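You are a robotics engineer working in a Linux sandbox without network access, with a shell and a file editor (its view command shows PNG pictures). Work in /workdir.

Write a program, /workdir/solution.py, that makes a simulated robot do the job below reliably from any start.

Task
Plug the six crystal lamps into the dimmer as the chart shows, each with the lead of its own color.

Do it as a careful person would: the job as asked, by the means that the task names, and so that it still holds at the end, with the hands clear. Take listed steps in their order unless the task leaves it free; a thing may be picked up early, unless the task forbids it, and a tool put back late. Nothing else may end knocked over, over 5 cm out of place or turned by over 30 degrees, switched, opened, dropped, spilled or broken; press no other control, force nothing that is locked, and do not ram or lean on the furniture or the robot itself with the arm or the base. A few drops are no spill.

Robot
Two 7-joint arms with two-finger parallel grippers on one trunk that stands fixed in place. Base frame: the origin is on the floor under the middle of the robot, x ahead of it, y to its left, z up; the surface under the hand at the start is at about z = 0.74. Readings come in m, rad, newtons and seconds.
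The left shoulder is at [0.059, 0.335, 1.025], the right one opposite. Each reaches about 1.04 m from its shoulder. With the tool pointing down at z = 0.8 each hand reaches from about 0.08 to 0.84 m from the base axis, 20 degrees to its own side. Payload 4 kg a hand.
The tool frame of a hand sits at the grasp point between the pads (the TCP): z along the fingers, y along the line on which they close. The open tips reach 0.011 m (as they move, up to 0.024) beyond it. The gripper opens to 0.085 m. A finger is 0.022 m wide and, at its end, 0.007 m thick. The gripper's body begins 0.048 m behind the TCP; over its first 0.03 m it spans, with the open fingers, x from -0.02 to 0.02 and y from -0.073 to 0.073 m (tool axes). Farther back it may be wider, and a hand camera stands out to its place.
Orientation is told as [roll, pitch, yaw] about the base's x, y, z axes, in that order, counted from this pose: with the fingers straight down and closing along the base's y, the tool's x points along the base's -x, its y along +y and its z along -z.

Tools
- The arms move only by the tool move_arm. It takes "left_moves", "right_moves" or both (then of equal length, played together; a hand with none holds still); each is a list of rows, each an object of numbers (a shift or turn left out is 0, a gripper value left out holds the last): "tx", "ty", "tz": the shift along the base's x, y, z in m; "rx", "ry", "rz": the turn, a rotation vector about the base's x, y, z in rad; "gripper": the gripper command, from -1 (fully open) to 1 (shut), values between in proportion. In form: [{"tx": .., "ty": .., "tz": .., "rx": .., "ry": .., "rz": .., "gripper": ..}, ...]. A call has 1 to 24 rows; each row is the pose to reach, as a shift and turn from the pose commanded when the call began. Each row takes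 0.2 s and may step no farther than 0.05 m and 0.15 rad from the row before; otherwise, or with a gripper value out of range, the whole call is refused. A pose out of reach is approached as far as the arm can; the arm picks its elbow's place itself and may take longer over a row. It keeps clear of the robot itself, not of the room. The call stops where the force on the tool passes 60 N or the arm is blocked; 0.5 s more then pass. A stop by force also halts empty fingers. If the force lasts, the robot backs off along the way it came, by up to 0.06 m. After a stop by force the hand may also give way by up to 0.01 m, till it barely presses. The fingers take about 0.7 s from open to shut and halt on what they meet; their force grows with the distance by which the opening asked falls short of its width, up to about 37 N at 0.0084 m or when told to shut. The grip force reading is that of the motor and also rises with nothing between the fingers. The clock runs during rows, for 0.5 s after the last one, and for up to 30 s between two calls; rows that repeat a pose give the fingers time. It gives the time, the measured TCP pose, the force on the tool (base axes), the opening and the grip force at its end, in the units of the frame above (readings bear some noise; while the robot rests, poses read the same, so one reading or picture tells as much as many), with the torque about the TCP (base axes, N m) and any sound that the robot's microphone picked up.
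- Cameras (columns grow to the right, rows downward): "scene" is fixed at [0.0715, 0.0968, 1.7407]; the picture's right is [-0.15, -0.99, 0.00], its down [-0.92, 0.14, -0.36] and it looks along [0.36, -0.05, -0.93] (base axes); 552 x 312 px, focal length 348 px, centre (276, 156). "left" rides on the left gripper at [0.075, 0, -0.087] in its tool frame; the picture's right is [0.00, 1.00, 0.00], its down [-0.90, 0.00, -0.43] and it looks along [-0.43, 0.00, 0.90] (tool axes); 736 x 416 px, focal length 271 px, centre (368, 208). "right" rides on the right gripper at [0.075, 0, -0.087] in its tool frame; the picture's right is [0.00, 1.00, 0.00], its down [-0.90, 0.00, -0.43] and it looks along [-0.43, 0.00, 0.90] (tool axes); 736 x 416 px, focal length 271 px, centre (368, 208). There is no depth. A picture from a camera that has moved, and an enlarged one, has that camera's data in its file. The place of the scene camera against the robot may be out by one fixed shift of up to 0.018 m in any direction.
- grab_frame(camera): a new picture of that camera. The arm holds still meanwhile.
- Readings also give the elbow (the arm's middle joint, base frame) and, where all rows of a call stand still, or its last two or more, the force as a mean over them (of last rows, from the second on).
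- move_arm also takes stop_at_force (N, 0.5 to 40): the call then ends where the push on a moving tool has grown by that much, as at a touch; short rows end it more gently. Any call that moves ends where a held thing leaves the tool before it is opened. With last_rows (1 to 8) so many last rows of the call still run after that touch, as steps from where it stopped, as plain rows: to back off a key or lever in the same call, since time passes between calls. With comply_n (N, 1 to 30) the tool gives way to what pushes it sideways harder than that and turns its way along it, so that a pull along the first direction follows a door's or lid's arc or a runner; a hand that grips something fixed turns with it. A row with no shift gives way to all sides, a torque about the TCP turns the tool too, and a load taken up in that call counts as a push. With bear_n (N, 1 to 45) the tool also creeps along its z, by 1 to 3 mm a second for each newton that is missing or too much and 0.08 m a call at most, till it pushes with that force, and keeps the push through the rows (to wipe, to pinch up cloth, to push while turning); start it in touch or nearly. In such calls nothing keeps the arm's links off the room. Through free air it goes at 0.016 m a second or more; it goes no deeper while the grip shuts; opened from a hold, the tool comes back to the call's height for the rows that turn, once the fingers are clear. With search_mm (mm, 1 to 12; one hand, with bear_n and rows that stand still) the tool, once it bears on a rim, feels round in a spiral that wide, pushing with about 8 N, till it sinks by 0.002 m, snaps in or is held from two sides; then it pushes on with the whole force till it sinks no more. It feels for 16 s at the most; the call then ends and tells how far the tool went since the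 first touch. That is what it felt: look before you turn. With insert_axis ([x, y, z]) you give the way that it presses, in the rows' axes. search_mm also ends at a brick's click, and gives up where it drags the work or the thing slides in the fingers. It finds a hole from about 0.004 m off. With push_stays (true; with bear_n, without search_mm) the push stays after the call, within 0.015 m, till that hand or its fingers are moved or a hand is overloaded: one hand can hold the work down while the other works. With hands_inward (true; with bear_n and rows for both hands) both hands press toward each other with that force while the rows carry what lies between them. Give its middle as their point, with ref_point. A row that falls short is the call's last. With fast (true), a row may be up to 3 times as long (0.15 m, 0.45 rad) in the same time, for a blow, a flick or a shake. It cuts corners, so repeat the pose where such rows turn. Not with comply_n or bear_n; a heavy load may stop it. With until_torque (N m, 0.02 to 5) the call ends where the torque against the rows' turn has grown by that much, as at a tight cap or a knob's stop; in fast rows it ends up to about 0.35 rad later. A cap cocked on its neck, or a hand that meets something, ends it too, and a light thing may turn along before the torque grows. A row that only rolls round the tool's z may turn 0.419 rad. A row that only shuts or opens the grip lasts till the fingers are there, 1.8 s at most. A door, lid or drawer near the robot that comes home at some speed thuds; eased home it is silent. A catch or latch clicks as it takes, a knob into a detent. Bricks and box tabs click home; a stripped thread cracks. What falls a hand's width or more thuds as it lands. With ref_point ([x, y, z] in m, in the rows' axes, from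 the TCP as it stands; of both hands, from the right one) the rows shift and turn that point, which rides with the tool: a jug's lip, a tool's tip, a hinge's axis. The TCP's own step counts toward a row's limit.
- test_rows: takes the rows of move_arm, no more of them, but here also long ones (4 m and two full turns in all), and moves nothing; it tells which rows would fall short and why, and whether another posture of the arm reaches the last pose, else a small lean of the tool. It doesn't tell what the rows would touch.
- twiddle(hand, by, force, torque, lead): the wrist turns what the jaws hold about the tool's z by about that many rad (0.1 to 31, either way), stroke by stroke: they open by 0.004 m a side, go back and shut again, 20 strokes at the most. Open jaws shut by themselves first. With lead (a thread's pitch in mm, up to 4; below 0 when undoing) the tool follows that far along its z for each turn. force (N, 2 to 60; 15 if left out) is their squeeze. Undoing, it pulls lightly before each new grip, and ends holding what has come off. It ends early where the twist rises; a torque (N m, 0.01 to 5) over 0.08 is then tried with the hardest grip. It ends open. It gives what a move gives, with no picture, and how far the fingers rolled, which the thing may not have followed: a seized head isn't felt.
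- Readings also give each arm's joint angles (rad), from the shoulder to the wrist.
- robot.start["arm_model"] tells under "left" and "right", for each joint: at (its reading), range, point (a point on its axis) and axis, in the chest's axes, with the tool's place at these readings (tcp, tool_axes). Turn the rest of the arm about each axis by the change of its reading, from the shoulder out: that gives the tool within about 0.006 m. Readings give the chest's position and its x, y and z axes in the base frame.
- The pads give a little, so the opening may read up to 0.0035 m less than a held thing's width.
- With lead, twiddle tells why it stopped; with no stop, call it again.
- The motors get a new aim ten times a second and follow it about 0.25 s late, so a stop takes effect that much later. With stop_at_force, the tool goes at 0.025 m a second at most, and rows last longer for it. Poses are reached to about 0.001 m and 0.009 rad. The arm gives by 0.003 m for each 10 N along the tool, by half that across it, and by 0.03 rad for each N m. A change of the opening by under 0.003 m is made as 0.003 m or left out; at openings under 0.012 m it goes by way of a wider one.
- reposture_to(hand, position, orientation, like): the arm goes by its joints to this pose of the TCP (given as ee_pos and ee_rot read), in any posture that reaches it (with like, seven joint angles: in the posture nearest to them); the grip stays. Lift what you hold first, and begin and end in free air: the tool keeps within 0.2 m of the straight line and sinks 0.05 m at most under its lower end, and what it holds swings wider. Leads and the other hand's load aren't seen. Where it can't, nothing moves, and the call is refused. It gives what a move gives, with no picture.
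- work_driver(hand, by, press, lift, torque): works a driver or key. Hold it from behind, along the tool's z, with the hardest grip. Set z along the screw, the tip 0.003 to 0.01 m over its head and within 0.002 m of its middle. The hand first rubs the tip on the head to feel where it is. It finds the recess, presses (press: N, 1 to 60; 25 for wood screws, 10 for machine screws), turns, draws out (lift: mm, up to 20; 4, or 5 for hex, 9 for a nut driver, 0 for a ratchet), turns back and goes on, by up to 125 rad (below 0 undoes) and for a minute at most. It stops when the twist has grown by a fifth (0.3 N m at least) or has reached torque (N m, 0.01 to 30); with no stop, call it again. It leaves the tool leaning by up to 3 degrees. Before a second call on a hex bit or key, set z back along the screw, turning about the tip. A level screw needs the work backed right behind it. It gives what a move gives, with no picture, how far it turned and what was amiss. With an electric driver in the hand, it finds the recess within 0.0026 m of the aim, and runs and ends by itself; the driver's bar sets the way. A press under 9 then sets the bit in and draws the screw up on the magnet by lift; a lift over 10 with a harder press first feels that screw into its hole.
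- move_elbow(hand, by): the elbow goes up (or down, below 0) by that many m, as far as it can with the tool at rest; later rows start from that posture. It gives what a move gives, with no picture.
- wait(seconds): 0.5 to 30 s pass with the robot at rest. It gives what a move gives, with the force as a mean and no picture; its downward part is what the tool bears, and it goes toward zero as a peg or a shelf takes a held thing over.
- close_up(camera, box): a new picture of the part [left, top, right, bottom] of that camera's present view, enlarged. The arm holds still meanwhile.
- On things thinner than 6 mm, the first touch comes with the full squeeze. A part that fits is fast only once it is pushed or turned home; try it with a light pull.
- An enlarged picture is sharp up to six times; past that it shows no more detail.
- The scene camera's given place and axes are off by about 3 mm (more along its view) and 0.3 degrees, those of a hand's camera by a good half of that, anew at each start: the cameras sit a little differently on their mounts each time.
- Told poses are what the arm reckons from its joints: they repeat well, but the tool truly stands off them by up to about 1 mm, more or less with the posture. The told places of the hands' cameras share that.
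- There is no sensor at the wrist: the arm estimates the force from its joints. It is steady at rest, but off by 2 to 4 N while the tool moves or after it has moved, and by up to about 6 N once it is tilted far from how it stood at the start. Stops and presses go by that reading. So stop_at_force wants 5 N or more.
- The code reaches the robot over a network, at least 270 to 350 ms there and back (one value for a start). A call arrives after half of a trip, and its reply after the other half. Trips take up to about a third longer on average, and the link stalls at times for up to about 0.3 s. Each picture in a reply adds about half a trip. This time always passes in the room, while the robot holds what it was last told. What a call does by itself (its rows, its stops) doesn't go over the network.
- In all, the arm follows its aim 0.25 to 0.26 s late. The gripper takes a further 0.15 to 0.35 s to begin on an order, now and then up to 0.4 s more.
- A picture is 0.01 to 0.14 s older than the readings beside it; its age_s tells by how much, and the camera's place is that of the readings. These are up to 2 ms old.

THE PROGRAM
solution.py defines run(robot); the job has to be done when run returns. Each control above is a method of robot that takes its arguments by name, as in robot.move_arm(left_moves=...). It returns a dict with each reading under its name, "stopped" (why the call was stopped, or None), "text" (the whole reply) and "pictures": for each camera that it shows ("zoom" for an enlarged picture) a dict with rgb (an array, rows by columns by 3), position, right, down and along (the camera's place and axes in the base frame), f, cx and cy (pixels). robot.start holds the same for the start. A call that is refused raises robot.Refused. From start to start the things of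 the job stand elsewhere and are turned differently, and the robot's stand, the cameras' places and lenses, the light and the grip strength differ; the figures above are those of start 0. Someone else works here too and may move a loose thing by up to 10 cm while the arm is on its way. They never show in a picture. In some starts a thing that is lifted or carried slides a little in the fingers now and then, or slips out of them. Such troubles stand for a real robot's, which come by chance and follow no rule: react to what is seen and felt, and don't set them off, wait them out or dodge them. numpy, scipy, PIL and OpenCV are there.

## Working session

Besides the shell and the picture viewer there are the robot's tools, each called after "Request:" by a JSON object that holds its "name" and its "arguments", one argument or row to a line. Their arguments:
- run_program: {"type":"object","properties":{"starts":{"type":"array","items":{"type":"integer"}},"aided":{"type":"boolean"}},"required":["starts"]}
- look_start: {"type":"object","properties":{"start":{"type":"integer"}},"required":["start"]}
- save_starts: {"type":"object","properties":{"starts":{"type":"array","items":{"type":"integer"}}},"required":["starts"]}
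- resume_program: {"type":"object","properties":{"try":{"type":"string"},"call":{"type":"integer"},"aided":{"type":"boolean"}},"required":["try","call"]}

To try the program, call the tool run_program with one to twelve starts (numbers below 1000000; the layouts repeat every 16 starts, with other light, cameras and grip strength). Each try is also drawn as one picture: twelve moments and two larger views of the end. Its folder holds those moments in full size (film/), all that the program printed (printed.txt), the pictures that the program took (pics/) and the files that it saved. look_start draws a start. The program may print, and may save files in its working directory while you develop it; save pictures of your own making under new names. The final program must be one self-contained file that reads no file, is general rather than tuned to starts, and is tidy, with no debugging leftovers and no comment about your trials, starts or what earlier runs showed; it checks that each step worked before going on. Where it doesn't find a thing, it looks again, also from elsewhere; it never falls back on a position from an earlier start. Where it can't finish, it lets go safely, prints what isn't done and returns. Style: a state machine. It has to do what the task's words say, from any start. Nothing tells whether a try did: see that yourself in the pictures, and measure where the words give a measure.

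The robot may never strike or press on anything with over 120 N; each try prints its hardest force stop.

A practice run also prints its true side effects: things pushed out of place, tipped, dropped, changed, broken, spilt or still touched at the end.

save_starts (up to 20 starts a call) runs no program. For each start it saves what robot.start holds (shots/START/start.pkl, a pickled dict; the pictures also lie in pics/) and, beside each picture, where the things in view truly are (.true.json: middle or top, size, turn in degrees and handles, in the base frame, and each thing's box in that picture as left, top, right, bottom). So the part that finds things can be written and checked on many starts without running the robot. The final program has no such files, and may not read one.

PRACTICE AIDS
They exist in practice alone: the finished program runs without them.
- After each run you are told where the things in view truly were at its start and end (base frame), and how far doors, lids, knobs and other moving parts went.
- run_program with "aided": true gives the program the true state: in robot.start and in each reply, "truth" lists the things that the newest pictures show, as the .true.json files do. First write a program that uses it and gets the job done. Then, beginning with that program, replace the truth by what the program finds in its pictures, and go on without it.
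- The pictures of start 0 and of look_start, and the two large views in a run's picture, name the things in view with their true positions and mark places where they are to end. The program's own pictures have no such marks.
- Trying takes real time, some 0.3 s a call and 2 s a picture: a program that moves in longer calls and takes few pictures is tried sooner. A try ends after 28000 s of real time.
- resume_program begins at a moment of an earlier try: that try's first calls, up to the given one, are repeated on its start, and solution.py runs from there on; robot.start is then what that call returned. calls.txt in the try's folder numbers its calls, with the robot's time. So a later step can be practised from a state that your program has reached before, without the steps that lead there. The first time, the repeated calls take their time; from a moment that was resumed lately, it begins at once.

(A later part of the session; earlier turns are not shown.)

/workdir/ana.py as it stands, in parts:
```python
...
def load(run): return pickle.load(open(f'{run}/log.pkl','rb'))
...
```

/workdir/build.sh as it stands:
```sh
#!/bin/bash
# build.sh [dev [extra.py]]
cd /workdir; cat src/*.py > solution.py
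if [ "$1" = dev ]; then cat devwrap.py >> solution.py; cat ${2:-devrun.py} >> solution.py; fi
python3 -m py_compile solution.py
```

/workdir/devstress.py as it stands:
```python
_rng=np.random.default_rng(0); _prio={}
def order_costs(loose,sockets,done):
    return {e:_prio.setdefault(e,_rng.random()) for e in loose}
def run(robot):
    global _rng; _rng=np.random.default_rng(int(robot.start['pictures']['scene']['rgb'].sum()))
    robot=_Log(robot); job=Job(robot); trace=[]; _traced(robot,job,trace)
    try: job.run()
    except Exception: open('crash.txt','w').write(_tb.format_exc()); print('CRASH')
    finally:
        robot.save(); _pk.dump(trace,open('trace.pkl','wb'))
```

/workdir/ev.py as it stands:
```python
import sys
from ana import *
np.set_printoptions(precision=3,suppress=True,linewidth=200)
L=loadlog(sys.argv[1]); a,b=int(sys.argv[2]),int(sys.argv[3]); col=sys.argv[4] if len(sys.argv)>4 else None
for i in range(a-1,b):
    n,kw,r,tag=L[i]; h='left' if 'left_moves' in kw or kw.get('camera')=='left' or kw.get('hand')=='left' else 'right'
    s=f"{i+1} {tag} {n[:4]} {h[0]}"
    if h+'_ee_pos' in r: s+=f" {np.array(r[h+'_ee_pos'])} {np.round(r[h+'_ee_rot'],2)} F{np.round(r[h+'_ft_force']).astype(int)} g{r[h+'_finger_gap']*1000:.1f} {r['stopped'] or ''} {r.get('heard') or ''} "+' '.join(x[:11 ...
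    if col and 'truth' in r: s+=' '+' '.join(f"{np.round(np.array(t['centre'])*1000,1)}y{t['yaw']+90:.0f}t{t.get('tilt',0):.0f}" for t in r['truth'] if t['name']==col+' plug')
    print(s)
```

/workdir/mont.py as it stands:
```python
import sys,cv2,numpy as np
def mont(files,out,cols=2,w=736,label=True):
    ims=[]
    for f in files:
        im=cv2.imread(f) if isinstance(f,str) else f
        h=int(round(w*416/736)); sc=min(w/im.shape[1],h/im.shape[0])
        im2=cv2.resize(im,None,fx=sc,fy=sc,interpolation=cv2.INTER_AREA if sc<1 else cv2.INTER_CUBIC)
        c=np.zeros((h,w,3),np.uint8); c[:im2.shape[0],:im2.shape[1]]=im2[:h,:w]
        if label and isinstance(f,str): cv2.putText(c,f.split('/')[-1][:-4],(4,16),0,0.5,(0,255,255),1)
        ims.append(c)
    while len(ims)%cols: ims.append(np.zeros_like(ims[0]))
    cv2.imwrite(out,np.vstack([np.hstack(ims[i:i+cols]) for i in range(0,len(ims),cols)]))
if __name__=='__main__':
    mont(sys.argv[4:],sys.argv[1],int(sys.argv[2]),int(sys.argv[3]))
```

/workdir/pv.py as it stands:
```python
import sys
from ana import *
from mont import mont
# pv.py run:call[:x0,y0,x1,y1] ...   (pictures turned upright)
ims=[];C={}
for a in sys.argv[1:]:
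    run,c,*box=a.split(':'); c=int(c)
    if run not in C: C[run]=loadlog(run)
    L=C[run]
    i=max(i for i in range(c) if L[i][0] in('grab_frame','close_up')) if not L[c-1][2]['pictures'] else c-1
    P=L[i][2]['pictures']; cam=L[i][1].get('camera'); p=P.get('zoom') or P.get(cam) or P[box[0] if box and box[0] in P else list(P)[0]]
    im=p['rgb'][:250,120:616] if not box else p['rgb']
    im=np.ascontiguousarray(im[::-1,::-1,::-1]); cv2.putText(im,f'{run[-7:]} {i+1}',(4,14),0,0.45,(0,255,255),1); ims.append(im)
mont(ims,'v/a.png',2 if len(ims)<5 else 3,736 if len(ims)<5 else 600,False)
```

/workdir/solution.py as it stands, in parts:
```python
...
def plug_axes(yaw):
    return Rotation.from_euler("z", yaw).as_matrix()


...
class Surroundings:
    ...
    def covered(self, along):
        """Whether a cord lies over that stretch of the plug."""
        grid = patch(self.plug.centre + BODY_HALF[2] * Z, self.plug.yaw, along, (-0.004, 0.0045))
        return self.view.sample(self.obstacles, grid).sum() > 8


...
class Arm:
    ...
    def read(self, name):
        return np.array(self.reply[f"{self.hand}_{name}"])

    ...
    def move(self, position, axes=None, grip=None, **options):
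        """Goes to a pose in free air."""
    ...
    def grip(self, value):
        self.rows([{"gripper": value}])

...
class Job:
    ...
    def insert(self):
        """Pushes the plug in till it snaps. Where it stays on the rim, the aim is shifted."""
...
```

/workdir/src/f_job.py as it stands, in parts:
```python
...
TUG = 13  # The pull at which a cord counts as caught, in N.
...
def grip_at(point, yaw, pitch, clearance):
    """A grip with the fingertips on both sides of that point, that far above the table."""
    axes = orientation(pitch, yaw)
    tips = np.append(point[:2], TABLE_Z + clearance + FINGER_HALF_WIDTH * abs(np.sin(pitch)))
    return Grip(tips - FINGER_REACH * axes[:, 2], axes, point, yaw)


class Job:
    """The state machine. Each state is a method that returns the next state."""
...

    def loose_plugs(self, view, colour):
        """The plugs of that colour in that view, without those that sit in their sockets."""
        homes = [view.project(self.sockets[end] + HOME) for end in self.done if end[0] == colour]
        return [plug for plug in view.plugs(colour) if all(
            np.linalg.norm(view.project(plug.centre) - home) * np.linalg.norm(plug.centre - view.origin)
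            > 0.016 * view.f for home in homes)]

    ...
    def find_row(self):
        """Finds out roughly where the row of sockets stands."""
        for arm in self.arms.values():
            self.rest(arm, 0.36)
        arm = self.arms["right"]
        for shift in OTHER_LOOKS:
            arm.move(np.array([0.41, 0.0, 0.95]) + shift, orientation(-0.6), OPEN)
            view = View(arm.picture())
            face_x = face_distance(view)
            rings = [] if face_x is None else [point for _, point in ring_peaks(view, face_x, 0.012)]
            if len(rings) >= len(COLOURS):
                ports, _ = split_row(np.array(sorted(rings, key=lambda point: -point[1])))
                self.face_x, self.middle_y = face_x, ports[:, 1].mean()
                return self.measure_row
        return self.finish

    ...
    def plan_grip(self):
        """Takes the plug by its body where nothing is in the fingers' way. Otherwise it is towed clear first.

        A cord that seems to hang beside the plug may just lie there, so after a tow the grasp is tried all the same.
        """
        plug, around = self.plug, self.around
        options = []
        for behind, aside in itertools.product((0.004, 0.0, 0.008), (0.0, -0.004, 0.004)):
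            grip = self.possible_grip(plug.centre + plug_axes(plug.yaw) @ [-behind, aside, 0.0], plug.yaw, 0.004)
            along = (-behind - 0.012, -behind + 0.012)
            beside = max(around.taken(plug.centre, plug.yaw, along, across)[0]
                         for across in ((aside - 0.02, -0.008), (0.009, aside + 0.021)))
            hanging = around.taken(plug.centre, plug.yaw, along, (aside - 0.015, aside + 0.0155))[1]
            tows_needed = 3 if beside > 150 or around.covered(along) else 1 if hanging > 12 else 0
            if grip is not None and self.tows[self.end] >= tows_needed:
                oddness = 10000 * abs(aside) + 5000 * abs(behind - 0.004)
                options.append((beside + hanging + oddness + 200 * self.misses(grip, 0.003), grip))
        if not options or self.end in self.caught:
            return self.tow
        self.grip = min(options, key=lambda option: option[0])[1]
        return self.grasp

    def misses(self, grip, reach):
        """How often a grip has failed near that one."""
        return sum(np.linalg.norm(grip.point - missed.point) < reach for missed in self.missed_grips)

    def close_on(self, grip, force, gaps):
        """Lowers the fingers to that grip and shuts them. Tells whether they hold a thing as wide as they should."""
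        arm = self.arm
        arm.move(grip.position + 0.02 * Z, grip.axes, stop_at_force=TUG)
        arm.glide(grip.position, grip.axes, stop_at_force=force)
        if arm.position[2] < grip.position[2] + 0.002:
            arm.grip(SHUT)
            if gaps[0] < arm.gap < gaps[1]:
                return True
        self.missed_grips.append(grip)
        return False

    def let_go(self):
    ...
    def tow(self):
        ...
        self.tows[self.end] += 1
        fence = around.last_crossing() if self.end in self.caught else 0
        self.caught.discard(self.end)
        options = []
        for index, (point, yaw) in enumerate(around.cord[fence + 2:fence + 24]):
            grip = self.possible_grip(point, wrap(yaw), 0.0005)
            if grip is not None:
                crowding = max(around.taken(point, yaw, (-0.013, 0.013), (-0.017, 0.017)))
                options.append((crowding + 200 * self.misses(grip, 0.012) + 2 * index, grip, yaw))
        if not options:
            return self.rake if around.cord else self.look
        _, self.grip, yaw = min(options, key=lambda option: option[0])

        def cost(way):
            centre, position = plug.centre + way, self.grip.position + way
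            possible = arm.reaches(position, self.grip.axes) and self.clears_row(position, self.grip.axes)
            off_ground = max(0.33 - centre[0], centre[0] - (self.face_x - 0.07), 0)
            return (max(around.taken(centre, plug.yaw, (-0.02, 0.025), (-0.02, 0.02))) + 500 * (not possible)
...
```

Request:
{"name": "run_program", "arguments": {
  "starts": [165,181,192,163,164,167,171,166],
  "aided": true
}}

```text
start 165: the program ran to its end; ended at 1623 s after 702 calls; force stops 0; side effects: none; picture: runs/039_start165/film.png
truly, at the start (base frame, m): yellow lead middle [0.393, 0.306, 0.743]; yellow plug middle [0.505, 0.343, 0.746], turned -89.0 degrees; yellow plug middle [0.507, 0.275, 0.746], turned -89.0 degrees; purple lead middle [0.318, 0.11, 0.744]; purple plug middle [0.404, 0.192, 0.746], turned -63.0 degrees; purple plug middle [0.434, 0.132, 0.746], turned -65.0 degrees; pink lead middle [0.321, 0.056, 0.744]; pink plug middle [0.439, 0.056, 0.746], turned -105.0 degrees; pink plug middle [0.419, -0.009, 0.746], turned -106.0 degrees; green lead middle [0.386, 0.001, 0.743]; green plug middle [0.494, -0.047, 0.746], turned -97.0 degrees; green plug middle [0.502, 0.02, 0.746], turned -97.0 degrees; white lead middle [0.36, -0.21, 0.743]; white plug middle [0.476, -0.192, 0.746], turned -65.0 degrees; white plug middle [0.447, -0.131, 0.746], turned -65.0 degrees; blue lead middle [0.339, -0.37, 0.743]
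truly, at the end (base frame, m): yellow lead middle [0.473, 0.117, 0.758]; yellow plug middle [0.534, -0.026, 0.77], turned -90.0 degrees; yellow plug middle [0.534, 0.255, 0.77], turned -90.0 degrees; purple lead middle [0.467, 0.194, 0.758]; purple plug middle [0.533, 0.355, 0.769], turned -90.0 degrees; purple plug middle [0.533, 0.072, 0.769], turned -89.0 degrees; pink lead middle [0.433, -0.067, 0.755]; pink plug middle [0.534, 0.04, 0.77], turned -90.0 degrees; pink plug middle [0.534, -0.175, 0.77], turned -90.0 degrees; green lead middle [0.436, 0.041, 0.751]; green plug middle [0.534, -0.059, 0.77], turned -90.0 degrees; green plug middle [0.534, 0.155, 0.77], turned -90.0 degrees; white lead middle [0.459, -0.22, 0.756]; white plug middle [0.534, -0.375, 0.77], turned -90.0 degrees; white plug middle [0.534, -0.092, 0.77], turned -90.0 degrees; blue lead middle [0.451, -0.141, 0.753]

start 181: the program ran to its end; ended at 1169 s after 496 calls; force stops 0; side effects: none; picture: runs/039_start181/film.png
truly, at the start (base frame, m): yellow lead middle [0.393, 0.306, 0.743]; yellow plug middle [0.505, 0.343, 0.746], turned -89.0 degrees; yellow plug middle [0.507, 0.275, 0.746], turned -89.0 degrees; purple lead middle [0.318, 0.11, 0.744]; purple plug middle [0.404, 0.192, 0.746], turned -63.0 degrees; purple plug middle [0.434, 0.132, 0.746], turned -65.0 degrees; pink lead middle [0.321, 0.056, 0.744]; pink plug middle [0.439, 0.056, 0.746], turned -105.0 degrees; pink plug middle [0.419, -0.009, 0.746], turned -106.0 degrees; green lead middle [0.386, 0.001, 0.743]; green plug middle [0.494, -0.047, 0.746], turned -97.0 degrees; green plug middle [0.502, 0.02, 0.746], turned -97.0 degrees; white lead middle [0.36, -0.21, 0.743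]; white plug middle [0.476, -0.192, 0.746], turned -65.0 degrees; white plug middle [0.447, -0.131, 0.746], turned -65.0 degrees; blue lead middle [0.339, -0.37, 0.743]
truly, at the end (base frame, m): yellow lead middle [0.474, 0.117, 0.764]; yellow plug middle [0.533, 0.255, 0.77], turned -90.0 degrees; yellow plug middle [0.534, -0.026, 0.77], turned -92.0 degrees; purple lead middle [0.45, 0.213, 0.753]; purple plug middle [0.533, 0.355, 0.77], turned -90.0 degrees; purple plug middle [0.534, 0.073, 0.77], turned -90.0 degrees; pink lead middle [0.433, -0.065, 0.753]; pink plug middle [0.533, 0.04, 0.769], turned -89.0 degrees; pink plug middle [0.534, -0.174, 0.77], turned -91.0 degrees; green lead middle [0.434, 0.042, 0.753]; green plug middle [0.534, -0.059, 0.77], turned -91.0 degrees; green plug middle [0.533, 0.155, 0.77], turned -90.0 degrees; white lead middle [0.459, -0.221, 0.755]; white plug middle [0.534, -0.374, 0.77], turned -91.0 degrees; white plug middle [0.534, -0.092, 0.77], turned -90.0 degrees; blue lead middle [0.452, -0.143, 0.754]

start 192: the program ran to its end; ended at 1028 s after 441 calls; force stops 0; side effects: none; picture: runs/039_start192/film.png
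truly, at the start (base frame, m): yellow lead middle [0.374, 0.312, 0.743]; yellow plug middle [0.468, 0.384, 0.746], turned -69.0 degrees; yellow plug middle [0.492, 0.32, 0.746], turned -69.0 degrees; purple lead middle [0.259, 0.116, 0.741]; purple plug middle [0.377, 0.118, 0.747], turned -106.0 degrees; purple plug middle [0.358, 0.052, 0.746], turned -106.0 degrees; pink lead middle [0.365, 0.099, 0.743]; pink plug middle [0.483, 0.097, 0.746], turned -107.0 degrees; pink plug middle [0.462, 0.032, 0.746], turned -108.0 degrees; green lead middle [0.37, -0.08, 0.743]; green plug middle [0.474, -0.135, 0.746], turned -101.0 degrees; green plug middle [0.488, -0.068, 0.746], turned -101.0 degrees; white lead middle [0.273, -0.199, 0.742]; white plug middle [0.391, -0.203, 0.746], turned -75.0 degrees; white plug middle [0.373, -0.138, 0.746], turned -75.0 degrees; blue lead middle [0.378, -0.352, 0.743]
truly, at the end (base frame, m): yellow lead middle [0.506, 0.117, 0.765]; yellow plug middle [0.534, 0.255, 0.77], turned -89.0 degrees; yellow plug middle [0.533, -0.026, 0.77], turned -90.0 degrees; purple lead middle [0.473, 0.215, 0.757]; purple plug middle [0.533, 0.072, 0.77], turned -89.0 degrees; pink lead middle [0.443, -0.041, 0.754]; pink plug middle [0.533, 0.04, 0.769], turned -90.0 degrees; pink plug middle [0.533, -0.175, 0.769], turned -90.0 degrees; green lead middle [0.441, 0.026, 0.753]; green plug middle [0.534, -0.059, 0.77], turned -90.0 degrees; green plug middle [0.533, 0.155, 0.77], turned -89.0 degrees; white lead middle [0.449, -0.235, 0.755]; white plug middle [0.534, -0.375, 0.77], turned -90.0 degrees; white plug middle [0.534, -0.092, 0.77], turned -90.0 degrees; blue lead middle [0.449, -0.135, 0.753]; blue plug middle [0.534, -0.275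, 0.77], turned -90.0 degrees

start 163: the program ran to its end; ended at 1163 s after 498 calls; force stops 0; side effects: none; picture: runs/039_start163/film.png
truly, at the start (base frame, m): yellow lead middle [0.292, 0.396, 0.743]; yellow plug middle [0.41, 0.4, 0.746], turned -105.0 degrees; yellow plug middle [0.393, 0.334, 0.746], turned -105.0 degrees; purple lead middle [0.262, 0.262, 0.743]; purple plug middle [0.378, 0.284, 0.746], turned -96.0 degrees; purple plug middle [0.371, 0.216, 0.746], turned -96.0 degrees; pink lead middle [0.333, 0.175, 0.743]; pink plug middle [0.451, 0.179, 0.746], turned -105.0 degrees; pink plug middle [0.433, 0.113, 0.746], turned -105.0 degrees; green lead middle [0.288, -0.042, 0.743]; green plug middle [0.4, -0.078, 0.746], turned -91.0 degrees; green plug middle [0.401, -0.01, 0.746], turned -91.0 degrees; white lead middle [0.301, -0.119, 0.743]; white plug middle [0.401, -0.168, 0.746], turned -103.0 degrees; white plug middle [0.422, -0.112, 0.746], turned -91.0 degrees; blue lead middle [0.313, -0.225, 0.743]
truly, at the end (base frame, m): yellow lead middle [0.4, 0.165, 0.752]; yellow plug middle [0.483, 0.305, 0.77], turned -90.0 degrees; yellow plug middle [0.484, 0.024, 0.77], turned -90.0 degrees; purple lead middle [0.42, 0.241, 0.758]; purple plug middle [0.483, 0.405, 0.77], turned -89.0 degrees; purple plug middle [0.483, 0.122, 0.769], turned -89.0 degrees; pink lead middle [0.428, 0.023, 0.768]; pink plug middle [0.483, 0.09, 0.77], turned -91.0 degrees; pink plug middle [0.484, -0.125, 0.77], turned -90.0 degrees; green lead middle [0.428, 0.055, 0.759]; green plug middle [0.484, -0.009, 0.77], turned -91.0 degrees; green plug middle [0.483, 0.205, 0.77], turned -89.0 degrees; white lead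 middle [0.419, -0.181, 0.764]; white plug middle [0.483, -0.325, 0.769], turned -89.0 degrees; white plug middle [0.483, -0.042, 0.769], turned -91.0 degrees; blue lead middle [0.401, -0.085, 0.751]

start 164: the program ran to its end; ended at 1043 s after 468 calls; force stops 0; side effects: none; picture: runs/039_start164/film.png
truly, at the start (base frame, m): yellow lead middle [0.285, 0.327, 0.743]; yellow plug middle [0.403, 0.335, 0.746], turned -103.0 degrees; yellow plug middle [0.388, 0.268, 0.746], turned -103.0 degrees; purple lead middle [0.374, 0.209, 0.743]; purple plug middle [0.48, 0.26, 0.746], turned -81.0 degrees; purple plug middle [0.491, 0.193, 0.746], turned -81.0 degrees; pink lead middle [0.39, -0.002, 0.743]; pink plug middle [0.468, 0.086, 0.746], turned -58.0 degrees; pink plug middle [0.504, 0.029, 0.746], turned -58.0 degrees; green lead middle [0.365, -0.13, 0.743]; green plug middle [0.481, -0.113, 0.746], turned -65.0 degrees; green plug middle [0.453, -0.052, 0.746], turned -65.0 degrees; white lead middle [0.361, -0.187, 0.744]; white plug middle [0.476, -0.22, 0.746], turned -87.0 degrees; white plug middle [0.473, -0.151, 0.747], turned -89.0 degrees; blue lead middle [0.333, -0.329, 0.743]
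truly, at the end (base frame, m): yellow lead middle [0.449, 0.115, 0.755]; yellow plug middle [0.534, 0.255, 0.77], turned -90.0 degrees; yellow plug middle [0.534, -0.026, 0.77], turned -91.0 degrees; purple lead middle [0.449, 0.214, 0.754]; purple plug middle [0.534, 0.073, 0.77], turned -90.0 degrees; pink lead middle [0.435, -0.064, 0.752]; pink plug middle [0.534, 0.039, 0.77], turned -90.0 degrees; pink plug middle [0.534, -0.175, 0.77], turned -90.0 degrees; green lead middle [0.435, 0.05, 0.751]; green plug middle [0.533, -0.059, 0.77], turned -91.0 degrees; green plug middle [0.534, 0.155, 0.77], turned -90.0 degrees; white lead middle [0.449, -0.233, 0.752]; white plug middle [0.534, -0.375, 0.77], turned -91.0 degrees; white plug middle [0.534, -0.093, 0.77], turned -90.0 degrees; blue lead middle [0.45, -0.132, 0.757]; blue plug middle [0.534, -0.275, 0.77], turned -90.0 degrees

start 167: the program ran to its end; ended at 1260 s after 541 calls; force stops 0; side effects: none; picture: runs/039_start167/film.png
truly, at the start (base frame, m): yellow lead middle [0.296, 0.265, 0.743]; yellow plug middle [0.395, 0.33, 0.746], turned -74.0 degrees; yellow plug middle [0.414, 0.265, 0.746], turned -74.0 degrees; purple lead middle [0.278, 0.142, 0.743]; purple plug middle [0.387, 0.185, 0.746], turned -84.0 degrees; purple plug middle [0.393, 0.119, 0.746], turned -89.0 degrees; pink lead middle [0.343, 0.118, 0.743]; pink plug middle [0.46, 0.123, 0.746], turned -104.0 degrees; pink plug middle [0.443, 0.057, 0.746], turned -103.0 degrees; green lead middle [0.349, -0.028, 0.743]; green plug middle [0.458, -0.073, 0.746], turned -96.0 degrees; green plug middle [0.465, -0.005, 0.746], turned -96.0 degrees; white lead middle [0.294, -0.212, 0.743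]; white plug middle [0.411, -0.226, 0.746], turned -80.0 degrees; white plug middle [0.399, -0.159, 0.746], turned -80.0 degrees; blue lead middle [0.373, -0.314, 0.743]
truly, at the end (base frame, m): yellow lead middle [0.45, 0.113, 0.753]; yellow plug middle [0.533, 0.255, 0.77], turned -89.0 degrees; yellow plug middle [0.534, -0.026, 0.77], turned -90.0 degrees; purple lead middle [0.455, 0.201, 0.754]; purple plug middle [0.533, 0.073, 0.769], turned -90.0 degrees; pink lead middle [0.462, -0.028, 0.756]; pink plug middle [0.533, 0.04, 0.769], turned -90.0 degrees; pink plug middle [0.534, -0.175, 0.77], turned -90.0 degrees; green lead middle [0.433, 0.049, 0.754]; green plug middle [0.534, -0.059, 0.77], turned -90.0 degrees; green plug middle [0.533, 0.155, 0.77], turned -90.0 degrees; white lead middle [0.45, -0.233, 0.753]; white plug middle [0.534, -0.375, 0.77], turned -90.0 degrees; white plug middle [0.533, -0.092, 0.769], turned -90.0 degrees; blue lead middle [0.451, -0.127, 0.751]; blue plug middle [0.534, -0.275, 0.77], turned -90.0 degrees

start 171: the program ran to its end; ended at 1171 s after 496 calls; force stops 0; side effects: none; picture: runs/039_start171/film.png
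truly, at the start (base frame, m): yellow lead middle [0.262, 0.215, 0.742]; yellow plug middle [0.378, 0.241, 0.746], turned -94.0 degrees; yellow plug middle [0.371, 0.174, 0.746], turned -97.0 degrees; purple lead middle [0.345, 0.186, 0.743]; purple plug middle [0.458, 0.222, 0.746], turned -89.0 degrees; purple plug middle [0.458, 0.154, 0.746], turned -89.0 degrees; pink lead middle [0.346, 0.083, 0.743]; pink plug middle [0.464, 0.076, 0.746], turned -110.0 degrees; pink plug middle [0.441, 0.012, 0.746], turned -110.0 degrees; green lead middle [0.333, -0.069, 0.743]; green plug middle [0.439, -0.122, 0.746], turned -100.0 degrees; green plug middle [0.45, -0.055, 0.746], turned -100.0 degrees; white lead middle [0.269, -0.097, 0.743]; white plug middle [0.375, -0.148, 0.746], turned -99.0 degrees; white plug middle [0.386, -0.081, 0.746], turned -99.0 degrees; blue lead middle [0.383, -0.387, 0.743]
truly, at the end (base frame, m): yellow lead middle [0.45, 0.113, 0.752]; yellow plug middle [0.534, 0.255, 0.77], turned -90.0 degrees; yellow plug middle [0.534, -0.026, 0.769], turned -90.0 degrees; purple lead middle [0.463, 0.193, 0.757]; purple plug middle [0.533, 0.073, 0.769], turned -90.0 degrees; pink lead middle [0.449, -0.038, 0.755]; pink plug middle [0.534, 0.04, 0.77], turned -91.0 degrees; pink plug middle [0.534, -0.175, 0.77], turned -90.0 degrees; green lead middle [0.457, 0.011, 0.756]; green plug middle [0.534, -0.059, 0.77], turned -90.0 degrees; green plug middle [0.534, 0.155, 0.77], turned -89.0 degrees; white lead middle [0.454, -0.222, 0.753]; white plug middle [0.534, -0.375, 0.77], turned -90.0 degrees; white plug middle [0.534, -0.092, 0.77], turned -90.0 degrees; blue lead middle [0.449, -0.134, 0.754]; blue plug middle [0.534, -0.274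, 0.77], turned -91.0 degrees

start 166: the program ran to its end; ended at 1160 s after 493 calls; force stops 0; side effects: none; picture: runs/039_start166/film.png
truly, at the start (base frame, m): yellow lead middle [0.356, 0.232, 0.743]; yellow plug middle [0.431, 0.323, 0.746], turned -56.0 degrees; yellow plug middle [0.469, 0.266, 0.746], turned -58.0 degrees; purple lead middle [0.348, 0.161, 0.745]; purple plug middle [0.456, 0.21, 0.746], turned -82.0 degrees; purple plug middle [0.463, 0.142, 0.747], turned -80.0 degrees; pink lead middle [0.388, 0.081, 0.744]; pink plug middle [0.504, 0.062, 0.746], turned -117.0 degrees; pink plug middle [0.474, 0.001, 0.746], turned -117.0 degrees; green lead middle [0.382, -0.123, 0.743]; green plug middle [0.489, -0.173, 0.746], turned -98.0 degrees; green plug middle [0.499, -0.106, 0.746], turned -98.0 degrees; white lead middle [0.265, -0.119, 0.742]; white plug middle [0.357, -0.192, 0.746], turned -111.0 degrees; white plug middle [0.382, -0.128, 0.747], turned -111.0 degrees; blue lead middle [0.334, -0.442, 0.743]
truly, at the end (base frame, m): yellow lead middle [0.49, 0.058, 0.761]; yellow plug middle [0.533, 0.205, 0.77], turned -90.0 degrees; yellow plug middle [0.534, -0.076, 0.769], turned -90.0 degrees; purple lead middle [0.465, 0.143, 0.753]; purple plug middle [0.533, 0.305, 0.77], turned -89.0 degrees; purple plug middle [0.534, 0.023, 0.77], turned -90.0 degrees; pink lead middle [0.45, -0.087, 0.753]; pink plug middle [0.534, -0.01, 0.77], turned -90.0 degrees; pink plug middle [0.534, -0.225, 0.77], turned -90.0 degrees; green lead middle [0.435, -0.008, 0.753]; green plug middle [0.534, -0.109, 0.77], turned -90.0 degrees; green plug middle [0.534, 0.105, 0.77], turned -90.0 degrees; white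 lead middle [0.459, -0.265, 0.757]; white plug middle [0.533, -0.425, 0.769], turned -90.0 degrees; white plug middle [0.534, -0.142, 0.77], turned -90.0 degrees; blue lead middle [0.449, -0.18, 0.754]
```

```bash
cd /workdir; rm -rf src_039; cp -r src src_039; python3 tr.py 039_ | cut -c1-330; cat runs/039_*/printed.txt
```

```text
== runs/039_start163 calls 498 t 1163 done 12 F 0.4971 mid 0.040
176 pink-l R (-0.057,0.107) y0.2 m0.15 ap1 y0.2 m0.29 TOW@185
215 pink-l R (-0.045,0.093) y-0.2 m0.11 ap1 y-0.2 m0.17 g@224 12.8 ERR[carry@231: the right arm was stopped] RECOVER@231
257 pink-l R (-0.073,0.049) y-0.4 m0.07 ap1 y-0.4 m0.19 TOW@265
293 blue-l R (-0.102,-0.228) y-1.3 m0.12 ap1 y-1.3 m0.11 TOW@301
349 yellow-p L (-0.086,0.314) y0.5 m0.17 ap1 y0.5 m0.19 TOW@361
check@388  firm: 0.2 0.1 0.3 0.4 0.8 0.6 1.1 0.9 0.2 0.6 -2.3 -0.9! -0.0! 0.3
== runs/039_start164 calls 468 t 1043 done 12 F 0.5469 mid -0.010
85 green-p R (-0.063,-0.103) y-0.9 m0.08 ap1 y-0.9 m0.07 TOW@93
186 purple-l L (-0.066,0.261) y0.1 m0.30 ap1 y0.1 m0.17 TOW@192
287 blue-p R (-0.100,-0.284) y-0.1 m0.15 ap1 y-0.1 m0.11 TOW@293
300 yellow-p L (-0.152,0.226) y-0.9 m0.24 ap1 y-0.8 m0.20 TOW@308
check@360  firm: 0.9 1.1 1.3 1.3 1.3 1.5 -0.2 0.2 -0.3 0.3 0.2 0.6
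== runs/039_start165 calls 702 t 1623 done 12 F 0.5474 mid -0.013
85 yellow-p L (-0.040,0.274) y0.3 m0.09 ap1 y0.3 m0.16 g@93 STOP
181 yellow-p L (-0.040,0.274) y0.3 m0.09 ap1 y0.3 m0.11 g@189 STOP ERR[grasp@192: the left arm was stopped] RECOVER@192
194 yellow-p L (-0.040,0.274) y0.3 m0.08 ap1 y0.3 m0.08 g@202 STOP TOW@206
235 yellow-p L (-0.040,0.274) y0.3 m0.12 ap1 y0.4 m0.24 g@243 STOP TOW@247
275 green-l L (-0.046,0.020) y-0.1 m0.11 ap1 y-0.1 m0.06 g@283 STOP
309 green-l L (-0.046,0.020) y-0.2 m0.11 ap1 y-0.1 m0.05 g@317 STOP TOW@321
328 yellow-p L (-0.039,0.270) y0.4 m0.24 ap1 y0.3 m0.26 g@336 STOP TOW@340<pop@345>
check@347 yel:0.59,0
365 yellow-l L (-0.130,0.280) y-0.2 m0.37 ap2 y0.3 m0.30 TOW@373
380 yellow-l L (-0.078,0.250) y0.4 m0.22 ap1 y0.5 m0.25 TOW@388
397 yellow-l L (-0.095,0.219) y0.5 m0.20 ap1 y0.5 m0.29 TOW@405
412 yellow-l L (-0.119,0.210) y0.3 m0.22 ap1 y0.3 m0.26 g@420 STOP TOW@424
431 yellow-p L (-0.136,0.184) y0.2 m0.09 ap1 y0.2 m0.12 g@439 13.1 ERR[carry@445: the left arm was stopped] RECOVER@445
470 yellow-p L (-0.109,0.139) y-1.0 m0.07 ap1 y-1.0 m0.07 TOW@478
506 yellow-p L (-0.126,0.210) y-1.8 m0.10 ap2 y-1.8 m0.07 g@518 13.1 ERR[carry@523: the left arm was stopped] RECOVER@523
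525 pink-p L (-0.085,0.133) y1.0 m0.09 ap1 y1.0 m0.05 TOW@533
540 yellow-p L (-0.076,0.196) y-1.2 m0.06 ap1 y-1.2 m0.06 g@548 12.9 insert@555 [-4.6 0.9 1.1] [-3.9 0.1 1.4] [-3.7 0.2 1.6] seat@565 [ 0.1 0.7 -1.9]S
check@594  firm: -1.9 -0.8 -0.8 -1.1 -0.5 -0.8 0.2 0.3 -0.2 0.1 -0.3 0.3
== runs/039_start166 calls 493 t 1160 done 12 F 0.5473 mid -0.061
152 purple-p L (-0.058,-0.004) y0.7 m0.11 ap1 y0.6 m0.12 TOW@160
254 white-l R (-0.149,-0.198) y-1.2 m0.10 ap1 y-1.2 m0.11 TOW@262
292 green-p R (-0.017,-0.201) y-1.1 m0.09 ap1 y-1.0 m0.11 TOW@300
330 green-p R (-0.041,-0.173) y-0.8 m0.06 ap1 y-0.8 m0.05 g@338 12.8 ERR[carry@344: the right arm was stopped] RECOVER@344
348 green-p R (-0.074,-0.167) y-0.7 m0.08 ap1 y-0.7 m0.06 TOW@356
check@385  firm: -0.4 -0.2 0.1 -0.2 -0.2 -0.5 -0.1 -0.1 0.3 0.1 0.2 -0.5
== runs/039_start167 calls 541 t 1260 done 12 F 0.5465 mid -0.010
170 green-l L (-0.081,-0.006) y-0.1 m0.10 ap1 y-0.1 m0.04 TOW@178
182 pink-l R (-0.061,0.033) y0.3 m0.07 ap1 y0.3 m0.18 TOW@190
237 green-p R (-0.089,-0.073) y-0.1 m0.10 ap1 y-0.1 m0.05 TOW@245
252 green-l L (-0.082,-0.007) y-0.2 m0.12 ap1 y-0.1 m0.09 g@260 STOP TOW@264
271 pink-l R (-0.054,0.027) y-0.3 m0.11 ap1 y-0.3 m0.07 g@279 STOP TOW@283
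309 green-p R (-0.092,-0.071) y-0.2 m0.11 ap1 y-0.2 m0.04 g@317 STOP TOW@321
368 green-p R (-0.094,-0.074) y-0.9 m0.24 ap1 y-0.9 m0.17 TOW@376
383 green-p R (-0.111,-0.054) y-0.9 m0.09 ap1 y-1.0 m0.04 g@391 12.7 ERR[grasp@395: the right arm was stopped] RECOVER@395
397 green-p R (-0.114,-0.051) y-0.9 m0.09 ap1 y-0.9 m0.04 TOW@405
check@433  firm: -1.2 -1.7 -1.4 -1.3 -0.9 -1.2 0.6 0.8 0.6 0.5 0.6 0.8
== runs/039_start171 calls 496 t 1171 done 12 F 0.5467 mid -0.010
64 pink-p L (-0.083,0.079) y-0.4 m0.06 ap1 y-0.3 m0.15 TOW@72
122 yellow-p L (-0.177,0.174) y0.1 m0.12 ap1 y0.1 m0.06 TOW@130
202 white-l R (-0.150,-0.172) y-1.1 m0.13 ap1 y-1.1 m0.13 TOW@210
256 pink-l R (-0.078,-0.010) y-0.3 m0.07 ap1 y-0.3 m0.14 TOW@264
315 green-l L (-0.073,-0.032) y0.4 m0.08 ap1 y0.4 m0.05 TOW@323
352 purple-l L (-0.098,0.189) y1.1 m0.23 ap1 y1.1 m0.21 TOW@360
check@388  firm: 0.0 0.5 0.2 -0.1 0.3 0.6 0.3 0.4 0.7 0.7 0.6 1.4
== runs/039_start181 calls 496 t 1169 done 12 F 0.5480 mid -0.010
87 pink-p L (-0.108,0.056) y-0.3 m0.06 ap1 y-0.3 m0.05 TOW@95
167 green-l L (-0.045,0.020) y-0.1 m0.09 ap1 y-0.1 m0.04 g@175 STOP
179 green-l L (-0.045,0.020) y-0.1 m0.10 ap1 y-0.1 m0.05 g@187 STOP TOW@191
241 yellow-p L (-0.040,0.273) y0.3 m0.13 ap1 y0.3 m0.16 g@249 STOP ERR[grasp@250: the left arm was stopped] RECOVER@250
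296 yellow-p L (-0.040,0.274) y0.3 m0.14 ap1 y0.3 m0.11 g@304 STOP ERR[grasp@305: the left arm was stopped] RECOVER@305
351 pink-l R (-0.115,-0.027) y-0.9 m0.06 ap1 y-0.9 m0.24 TOW@359
check@388  firm: -1.3 -1.5 -1.1 -0.5 -1.2 -0.4 -0.7 -0.8 -0.7 -0.6 -0.3 -0.3
== runs/039_start192 calls 441 t 1027 done 12 F 0.5466 mid -0.009
191 purple-p L (-0.171,0.036) y-2.4 m0.10 ap1 y-2.4 m0.06 g@199 12.8 LAY_DOWN@203
292 green-l L (-0.056,-0.069) y-0.5 m0.15 ap1 y-0.5 m0.13 TOW@301
check@333  firm: 0.3 0.6 0.9 -0.0 -0.2 0.3 0.8 0.7 1.0 0.4 0.6 0.8
```

```bash
cd /workdir && python3 ev.py 039_start165 92 98 | cut -c1-110; python3 ev.py 039_start165 189 194 | cut -c1-110;  python3 ev.py 039_start165 283 287 | cut -c1-110; python3 ev.py 039_start181 249 252 | cut -c1-110; python3 ev.py 039_start181 175 179 | cut -c1-110; python3 pv.py 039_start165:93 039_start165:189 039_start165:283 039_start181:249 039_start181:175 039_start165:336
```

```text
92 approach move l [0.511 0.276 0.84 ] [ 0.   -0.1   0.29] F[ 0  1 -1] g23.7   
93 approach grab l
94 grasp move l [0.504 0.277 0.789] [ 0.   -0.1   0.31] F[1 2 3] g23.7   
95 grasp move l [0.503 0.277 0.788] [ 0.   -0.1   0.31] F[1 2 2] g23.7 stopped in row 1 (left hand): the force
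96 grasp move l [0.503 0.277 0.788] [ 0.   -0.1   0.31] F[1 1 2] g23.7   
97 grasp move l [0.503 0.277 0.823] [ 0.   -0.1   0.31] F[0 1 0] g23.7   
98 look move l [0.503 0.277 0.96 ] [ 0.   -0.1   0.31] F[ 0  1 -1] g23.7   
189 approach grab l
190 grasp move l [0.5   0.275 0.795] [-0.01 -0.11  0.32] F[ 0  2 10] g23.9   
191 grasp move l [0.501 0.273 0.793] [-0.01 -0.11  0.31] F[ 0  0 17] g24.4   
192 grasp move l [0.496 0.277 0.784] [ 0.01 -0.09  0.32] F[-2  3  2] g23.7 stopped in row 1 (left hand): the f
193 recover move l [0.496 0.276 0.784] [ 0.01 -0.09  0.32] F[-1  3  4] g23.7   
194 recover move l [0.497 0.275 0.819] [ 0.01 -0.09  0.32] F[ 0  1 -1] g23.7   
283 approach grab l
284 grasp move l [0.496 0.025 0.79 ] [ 0.   -0.11 -0.14] F[ 0 -1  2] g23.7   
285 grasp move l [0.497 0.025 0.788] [-0.01 -0.1  -0.13] F[-1  2  7] g23.7 stopped in row 1 (left hand): the f
286 grasp move l [0.496 0.025 0.788] [ 0.   -0.11 -0.13] F[-1  1  5] g23.7   
287 grasp move l [0.495 0.026 0.82 ] [ 0.   -0.1  -0.13] F[-1  0 -1] g23.7   
249 approach grab l
250 grasp move l [0.505 0.276 0.797] [ 0.   -0.1   0.31] F[-1  0  2] g24.0 stopped in row 2 (left hand): the f
251 recover move l [0.505 0.276 0.797] [ 0.   -0.1   0.31] F[-1  0  2] g23.5   
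252 recover move l [0.504 0.276 0.831] [ 0.   -0.1   0.31] F[0 0 0] g24.0   
175 approach grab l
176 grasp move l [0.496 0.021 0.788] [ 0.   -0.1  -0.13] F[ 0 -2  1] g23.5   
177 grasp move l [0.497 0.021 0.783] [ 0.   -0.11 -0.12] F[-1  0  5] g23.5 stopped in row 1 (left hand): the f
178 grasp move l [0.497 0.021 0.783] [ 0.   -0.11 -0.12] F[-1  0  5] g24.0   
179 grasp move l [0.496 0.022 0.815] [ 0.   -0.11 -0.12] F[0 1 0] g24.0   
```

View /workdir/v/a.png

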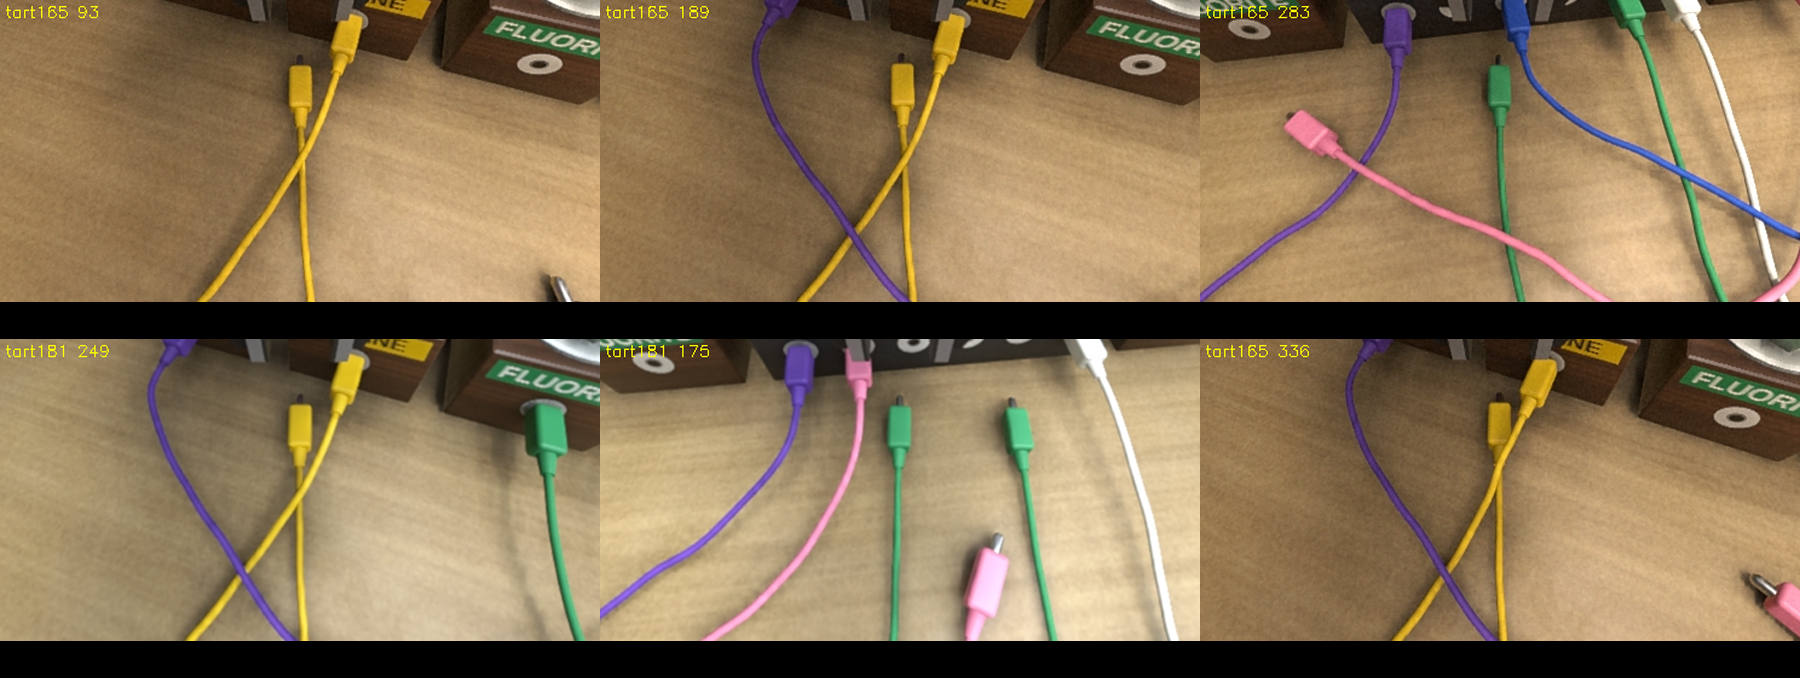

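```bash
cd /workdir && cat > t_near.py <<'EOF'
import glob,pickle,numpy as np,sys
sys.path.insert(0,'.')
import solution as S
rows=[]
for f in sorted(glob.glob('runs/0[2-3]*/trace.pkl')):
    try: T=pickle.load(open(f,'rb'))
    except Exception as e: print(f,e); continue
    for t in T:
        if t['state']!='grasp' or not t['done']: continue
        pos,axes,point,yaw=t['grip']; best=(1,0,0)
        pts=np.array([t['sockets'][e]-d*S.X for e in t['done'] for d in np.arange(0.005,0.041,0.005)])
        loc=np.abs((pts-point)@S.plug_axes(yaw))
        near=loc[loc[:,0]<0.015]
        if len(near)==0: continue
        a=near[:,1].min()
        if a<0.04: rows.append((a,t['hold'] is not None,t['err'] is not None,f[5:17],t['n0'],t['end']))
for r in sorted(rows): print('%.1f'%(r[0]*1000),'held' if r[1] else 'MISS','err' if r[2] else '',*r[3:])
EOF
python3 t_near.py
```

```text
2.3 held  039_start163 224 ('pink', 'lamp')
3.8 MISS  036_start101 23 ('white', 'port')
6.5 held  028_start134 349 ('purple', 'port')
9.9 MISS  036_start101 42 ('white', 'port')
13.3 MISS  039_start165 317 ('green', 'lamp')
17.1 MISS  039_start165 283 ('green', 'lamp')
17.4 MISS  039_start165 336 ('yellow', 'port')
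19.1 MISS  039_start167 279 ('pink', 'lamp')
20.4 MISS  039_start181 187 ('green', 'lamp')
20.5 MISS  039_start181 175 ('green', 'lamp')
20.9 MISS  039_start165 243 ('yellow', 'port')
20.9 MISS err 039_start181 249 ('yellow', 'port')
21.0 MISS err 039_start181 304 ('yellow', 'port')
21.1 MISS err 039_start165 189 ('yellow', 'port')
21.1 MISS  039_start165 202 ('yellow', 'port')
21.2 held  039_start181 336 ('yellow', 'port')
21.7 MISS  039_start165 93 ('yellow', 'port')
22.5 MISS  028_start134 437 ('purple', 'port')
23.4 held  020_start108 200 ('white', 'port')
24.0 held  028_start137 116 ('pink', 'port')
24.4 held  028_start132 69 ('pink', 'lamp')
25.9 held  025_start144 1225 ('purple', 'port')
26.7 held  036_start101 61 ('white', 'port')
30.2 held  039_start166 218 ('green', 'lamp')
30.4 held  028_start138 73 ('green', 'lamp')
33.6 held  028_start134 495 ('purple', 'port')
33.7 held  039_start166 338 ('green', 'port')
35.0 held  028_start138 136 ('purple', 'port')
35.9 held  025_start144 316 ('purple', 'lamp')
37.2 held  033_start148 277 ('pink', 'port')
39.8 held  024_start116 241 ('purple', 'port')
39.9 held  033_start148 340 ('purple', 'port')
```

```bash
cd /workdir && python3 - <<'EOF'
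def sub(p,old,new):
    s=open(p).read(); assert s.count(old)==1,(p,old,s.count(old)); open(p,'w').write(s.replace(old,new))
f='src/f_job.py'
sub(f,'''    def loose_plugs(self, view, colour):''','''    def meets_plugged(self, grip):
        """Whether the fingers would come down on a plug that sits in its socket."""
        points = [self.sockets[end] - 0.005 * step * X for end in self.done for step in range(1, 9)]
        offsets = (np.reshape(points, (-1, 3)) - grip.point) @ plug_axes(grip.yaw)
        return (np.abs(offsets[:, :2]) < [0.015, 0.023]).all(axis=1).any()

    def loose_plugs(self, view, colour):''')
sub(f,'''plug.yaw, 0.004)
            along =''','''plug.yaw, 0.004)
            if grip is None:
                continue
            along =''')
sub(f,'''            tows_needed = 3 if beside > 150 or around.covered(along) else 1 if hanging > 12 else 0
            if grip is not None and self.tows[self.end] >= tows_needed:
''','''            blocked = beside > 150 or around.covered(along) or self.meets_plugged(grip)
            if self.tows[self.end] >= (3 if blocked else 1 if hanging > 12 else 0):
''')
sub(f,'''                options.append((crowding + 200 * self.misses(grip, 0.012) + 2 * index, grip, yaw))
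''','''                doubts = self.misses(grip, 0.012) + self.meets_plugged(grip)
                options.append((crowding + 200 * doubts + 2 * index, grip, yaw))
''')
sub(f,'''        arm = self.arm
        arm.move(grip.position + 0.02 * Z, grip.axes, stop_at_force=TUG)
''','''        arm = self.arm
        self.missed_grips.append(grip)
        arm.move(grip.position + 0.02 * Z, grip.axes, stop_at_force=TUG)
''')
sub(f,'''                return True
        self.missed_grips.append(grip)
        return False
''','''                self.missed_grips.pop()
                return True
        return False
''')
EOF
./build.sh && awk 'length>120 {print FILENAME": "FNR}' solution.py; python3 - <<'EOF'
import sys; sys.path.insert(0,'/workdir')
import solution as S, numpy as np, types
j=S.Job.__new__(S.Job); j.sockets={('a','lamp'):np.array([.547,.252,.77])}; j.done=set()
g=S.grip_at(np.array([.503,.274,.746]),0.31,-0.1,0.004)
print(j.meets_plugged(g)); j.done=set(j.sockets); print(j.meets_plugged(g), 0+j.meets_plugged(g), j.meets_plugged(S.grip_at(np.array([.45,.274,.746]),0.31,-0.1,0.004)))
EOF
sed -n '/def plan_grip/,/def let_go/p' solution.py; ./build.sh dev devstress.py
```

```text
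False
True 1 False
    def plan_grip(self):
        """Takes the plug by its body where nothing is in the fingers' way. Otherwise it is towed clear first.

        A cord that seems to hang beside the plug may just lie there, so after a tow the grasp is tried all the same.
        """
        plug, around = self.plug, self.around
        options = []
        for behind, aside in itertools.product((0.004, 0.0, 0.008), (0.0, -0.004, 0.004)):
            grip = self.possible_grip(plug.centre + plug_axes(plug.yaw) @ [-behind, aside, 0.0], plug.yaw, 0.004)
            if grip is None:
                continue
            along = (-behind - 0.012, -behind + 0.012)
            beside = max(around.taken(plug.centre, plug.yaw, along, across)[0]
                         for across in ((aside - 0.02, -0.008), (0.009, aside + 0.021)))
            hanging = around.taken(plug.centre, plug.yaw, along, (aside - 0.015, aside + 0.0155))[1]
            blocked = beside > 150 or around.covered(along) or self.meets_plugged(grip)
            if self.tows[self.end] >= (3 if blocked else 1 if hanging > 12 else 0):
                oddness = 10000 * abs(aside) + 5000 * abs(behind - 0.004)
                options.append((beside + hanging + oddness + 200 * self.misses(grip, 0.003), grip))
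        if not options or self.end in self.caught:
            return self.tow
        self.grip = min(options, key=lambda option: option[0])[1]
        return self.grasp

    def misses(self, grip, reach):
        """How often a grip has failed near that one."""
        return sum(np.linalg.norm(grip.point - missed.point) < reach for missed in self.missed_grips)

    def close_on(self, grip, force, gaps):
        """Lowers the fingers to that grip and shuts them. Tells whether they hold a thing as wide as they should."""
        arm = self.arm
        self.missed_grips.append(grip)
        arm.move(grip.position + 0.02 * Z, grip.axes, stop_at_force=TUG)
        arm.glide(grip.position, grip.axes, stop_at_force=force)
        if arm.position[2] < grip.position[2] + 0.002:
            arm.grip(SHUT)
            if gaps[0] < arm.gap < gaps[1]:
                self.missed_grips.pop()
                return True
        return False

    def let_go(self):
```

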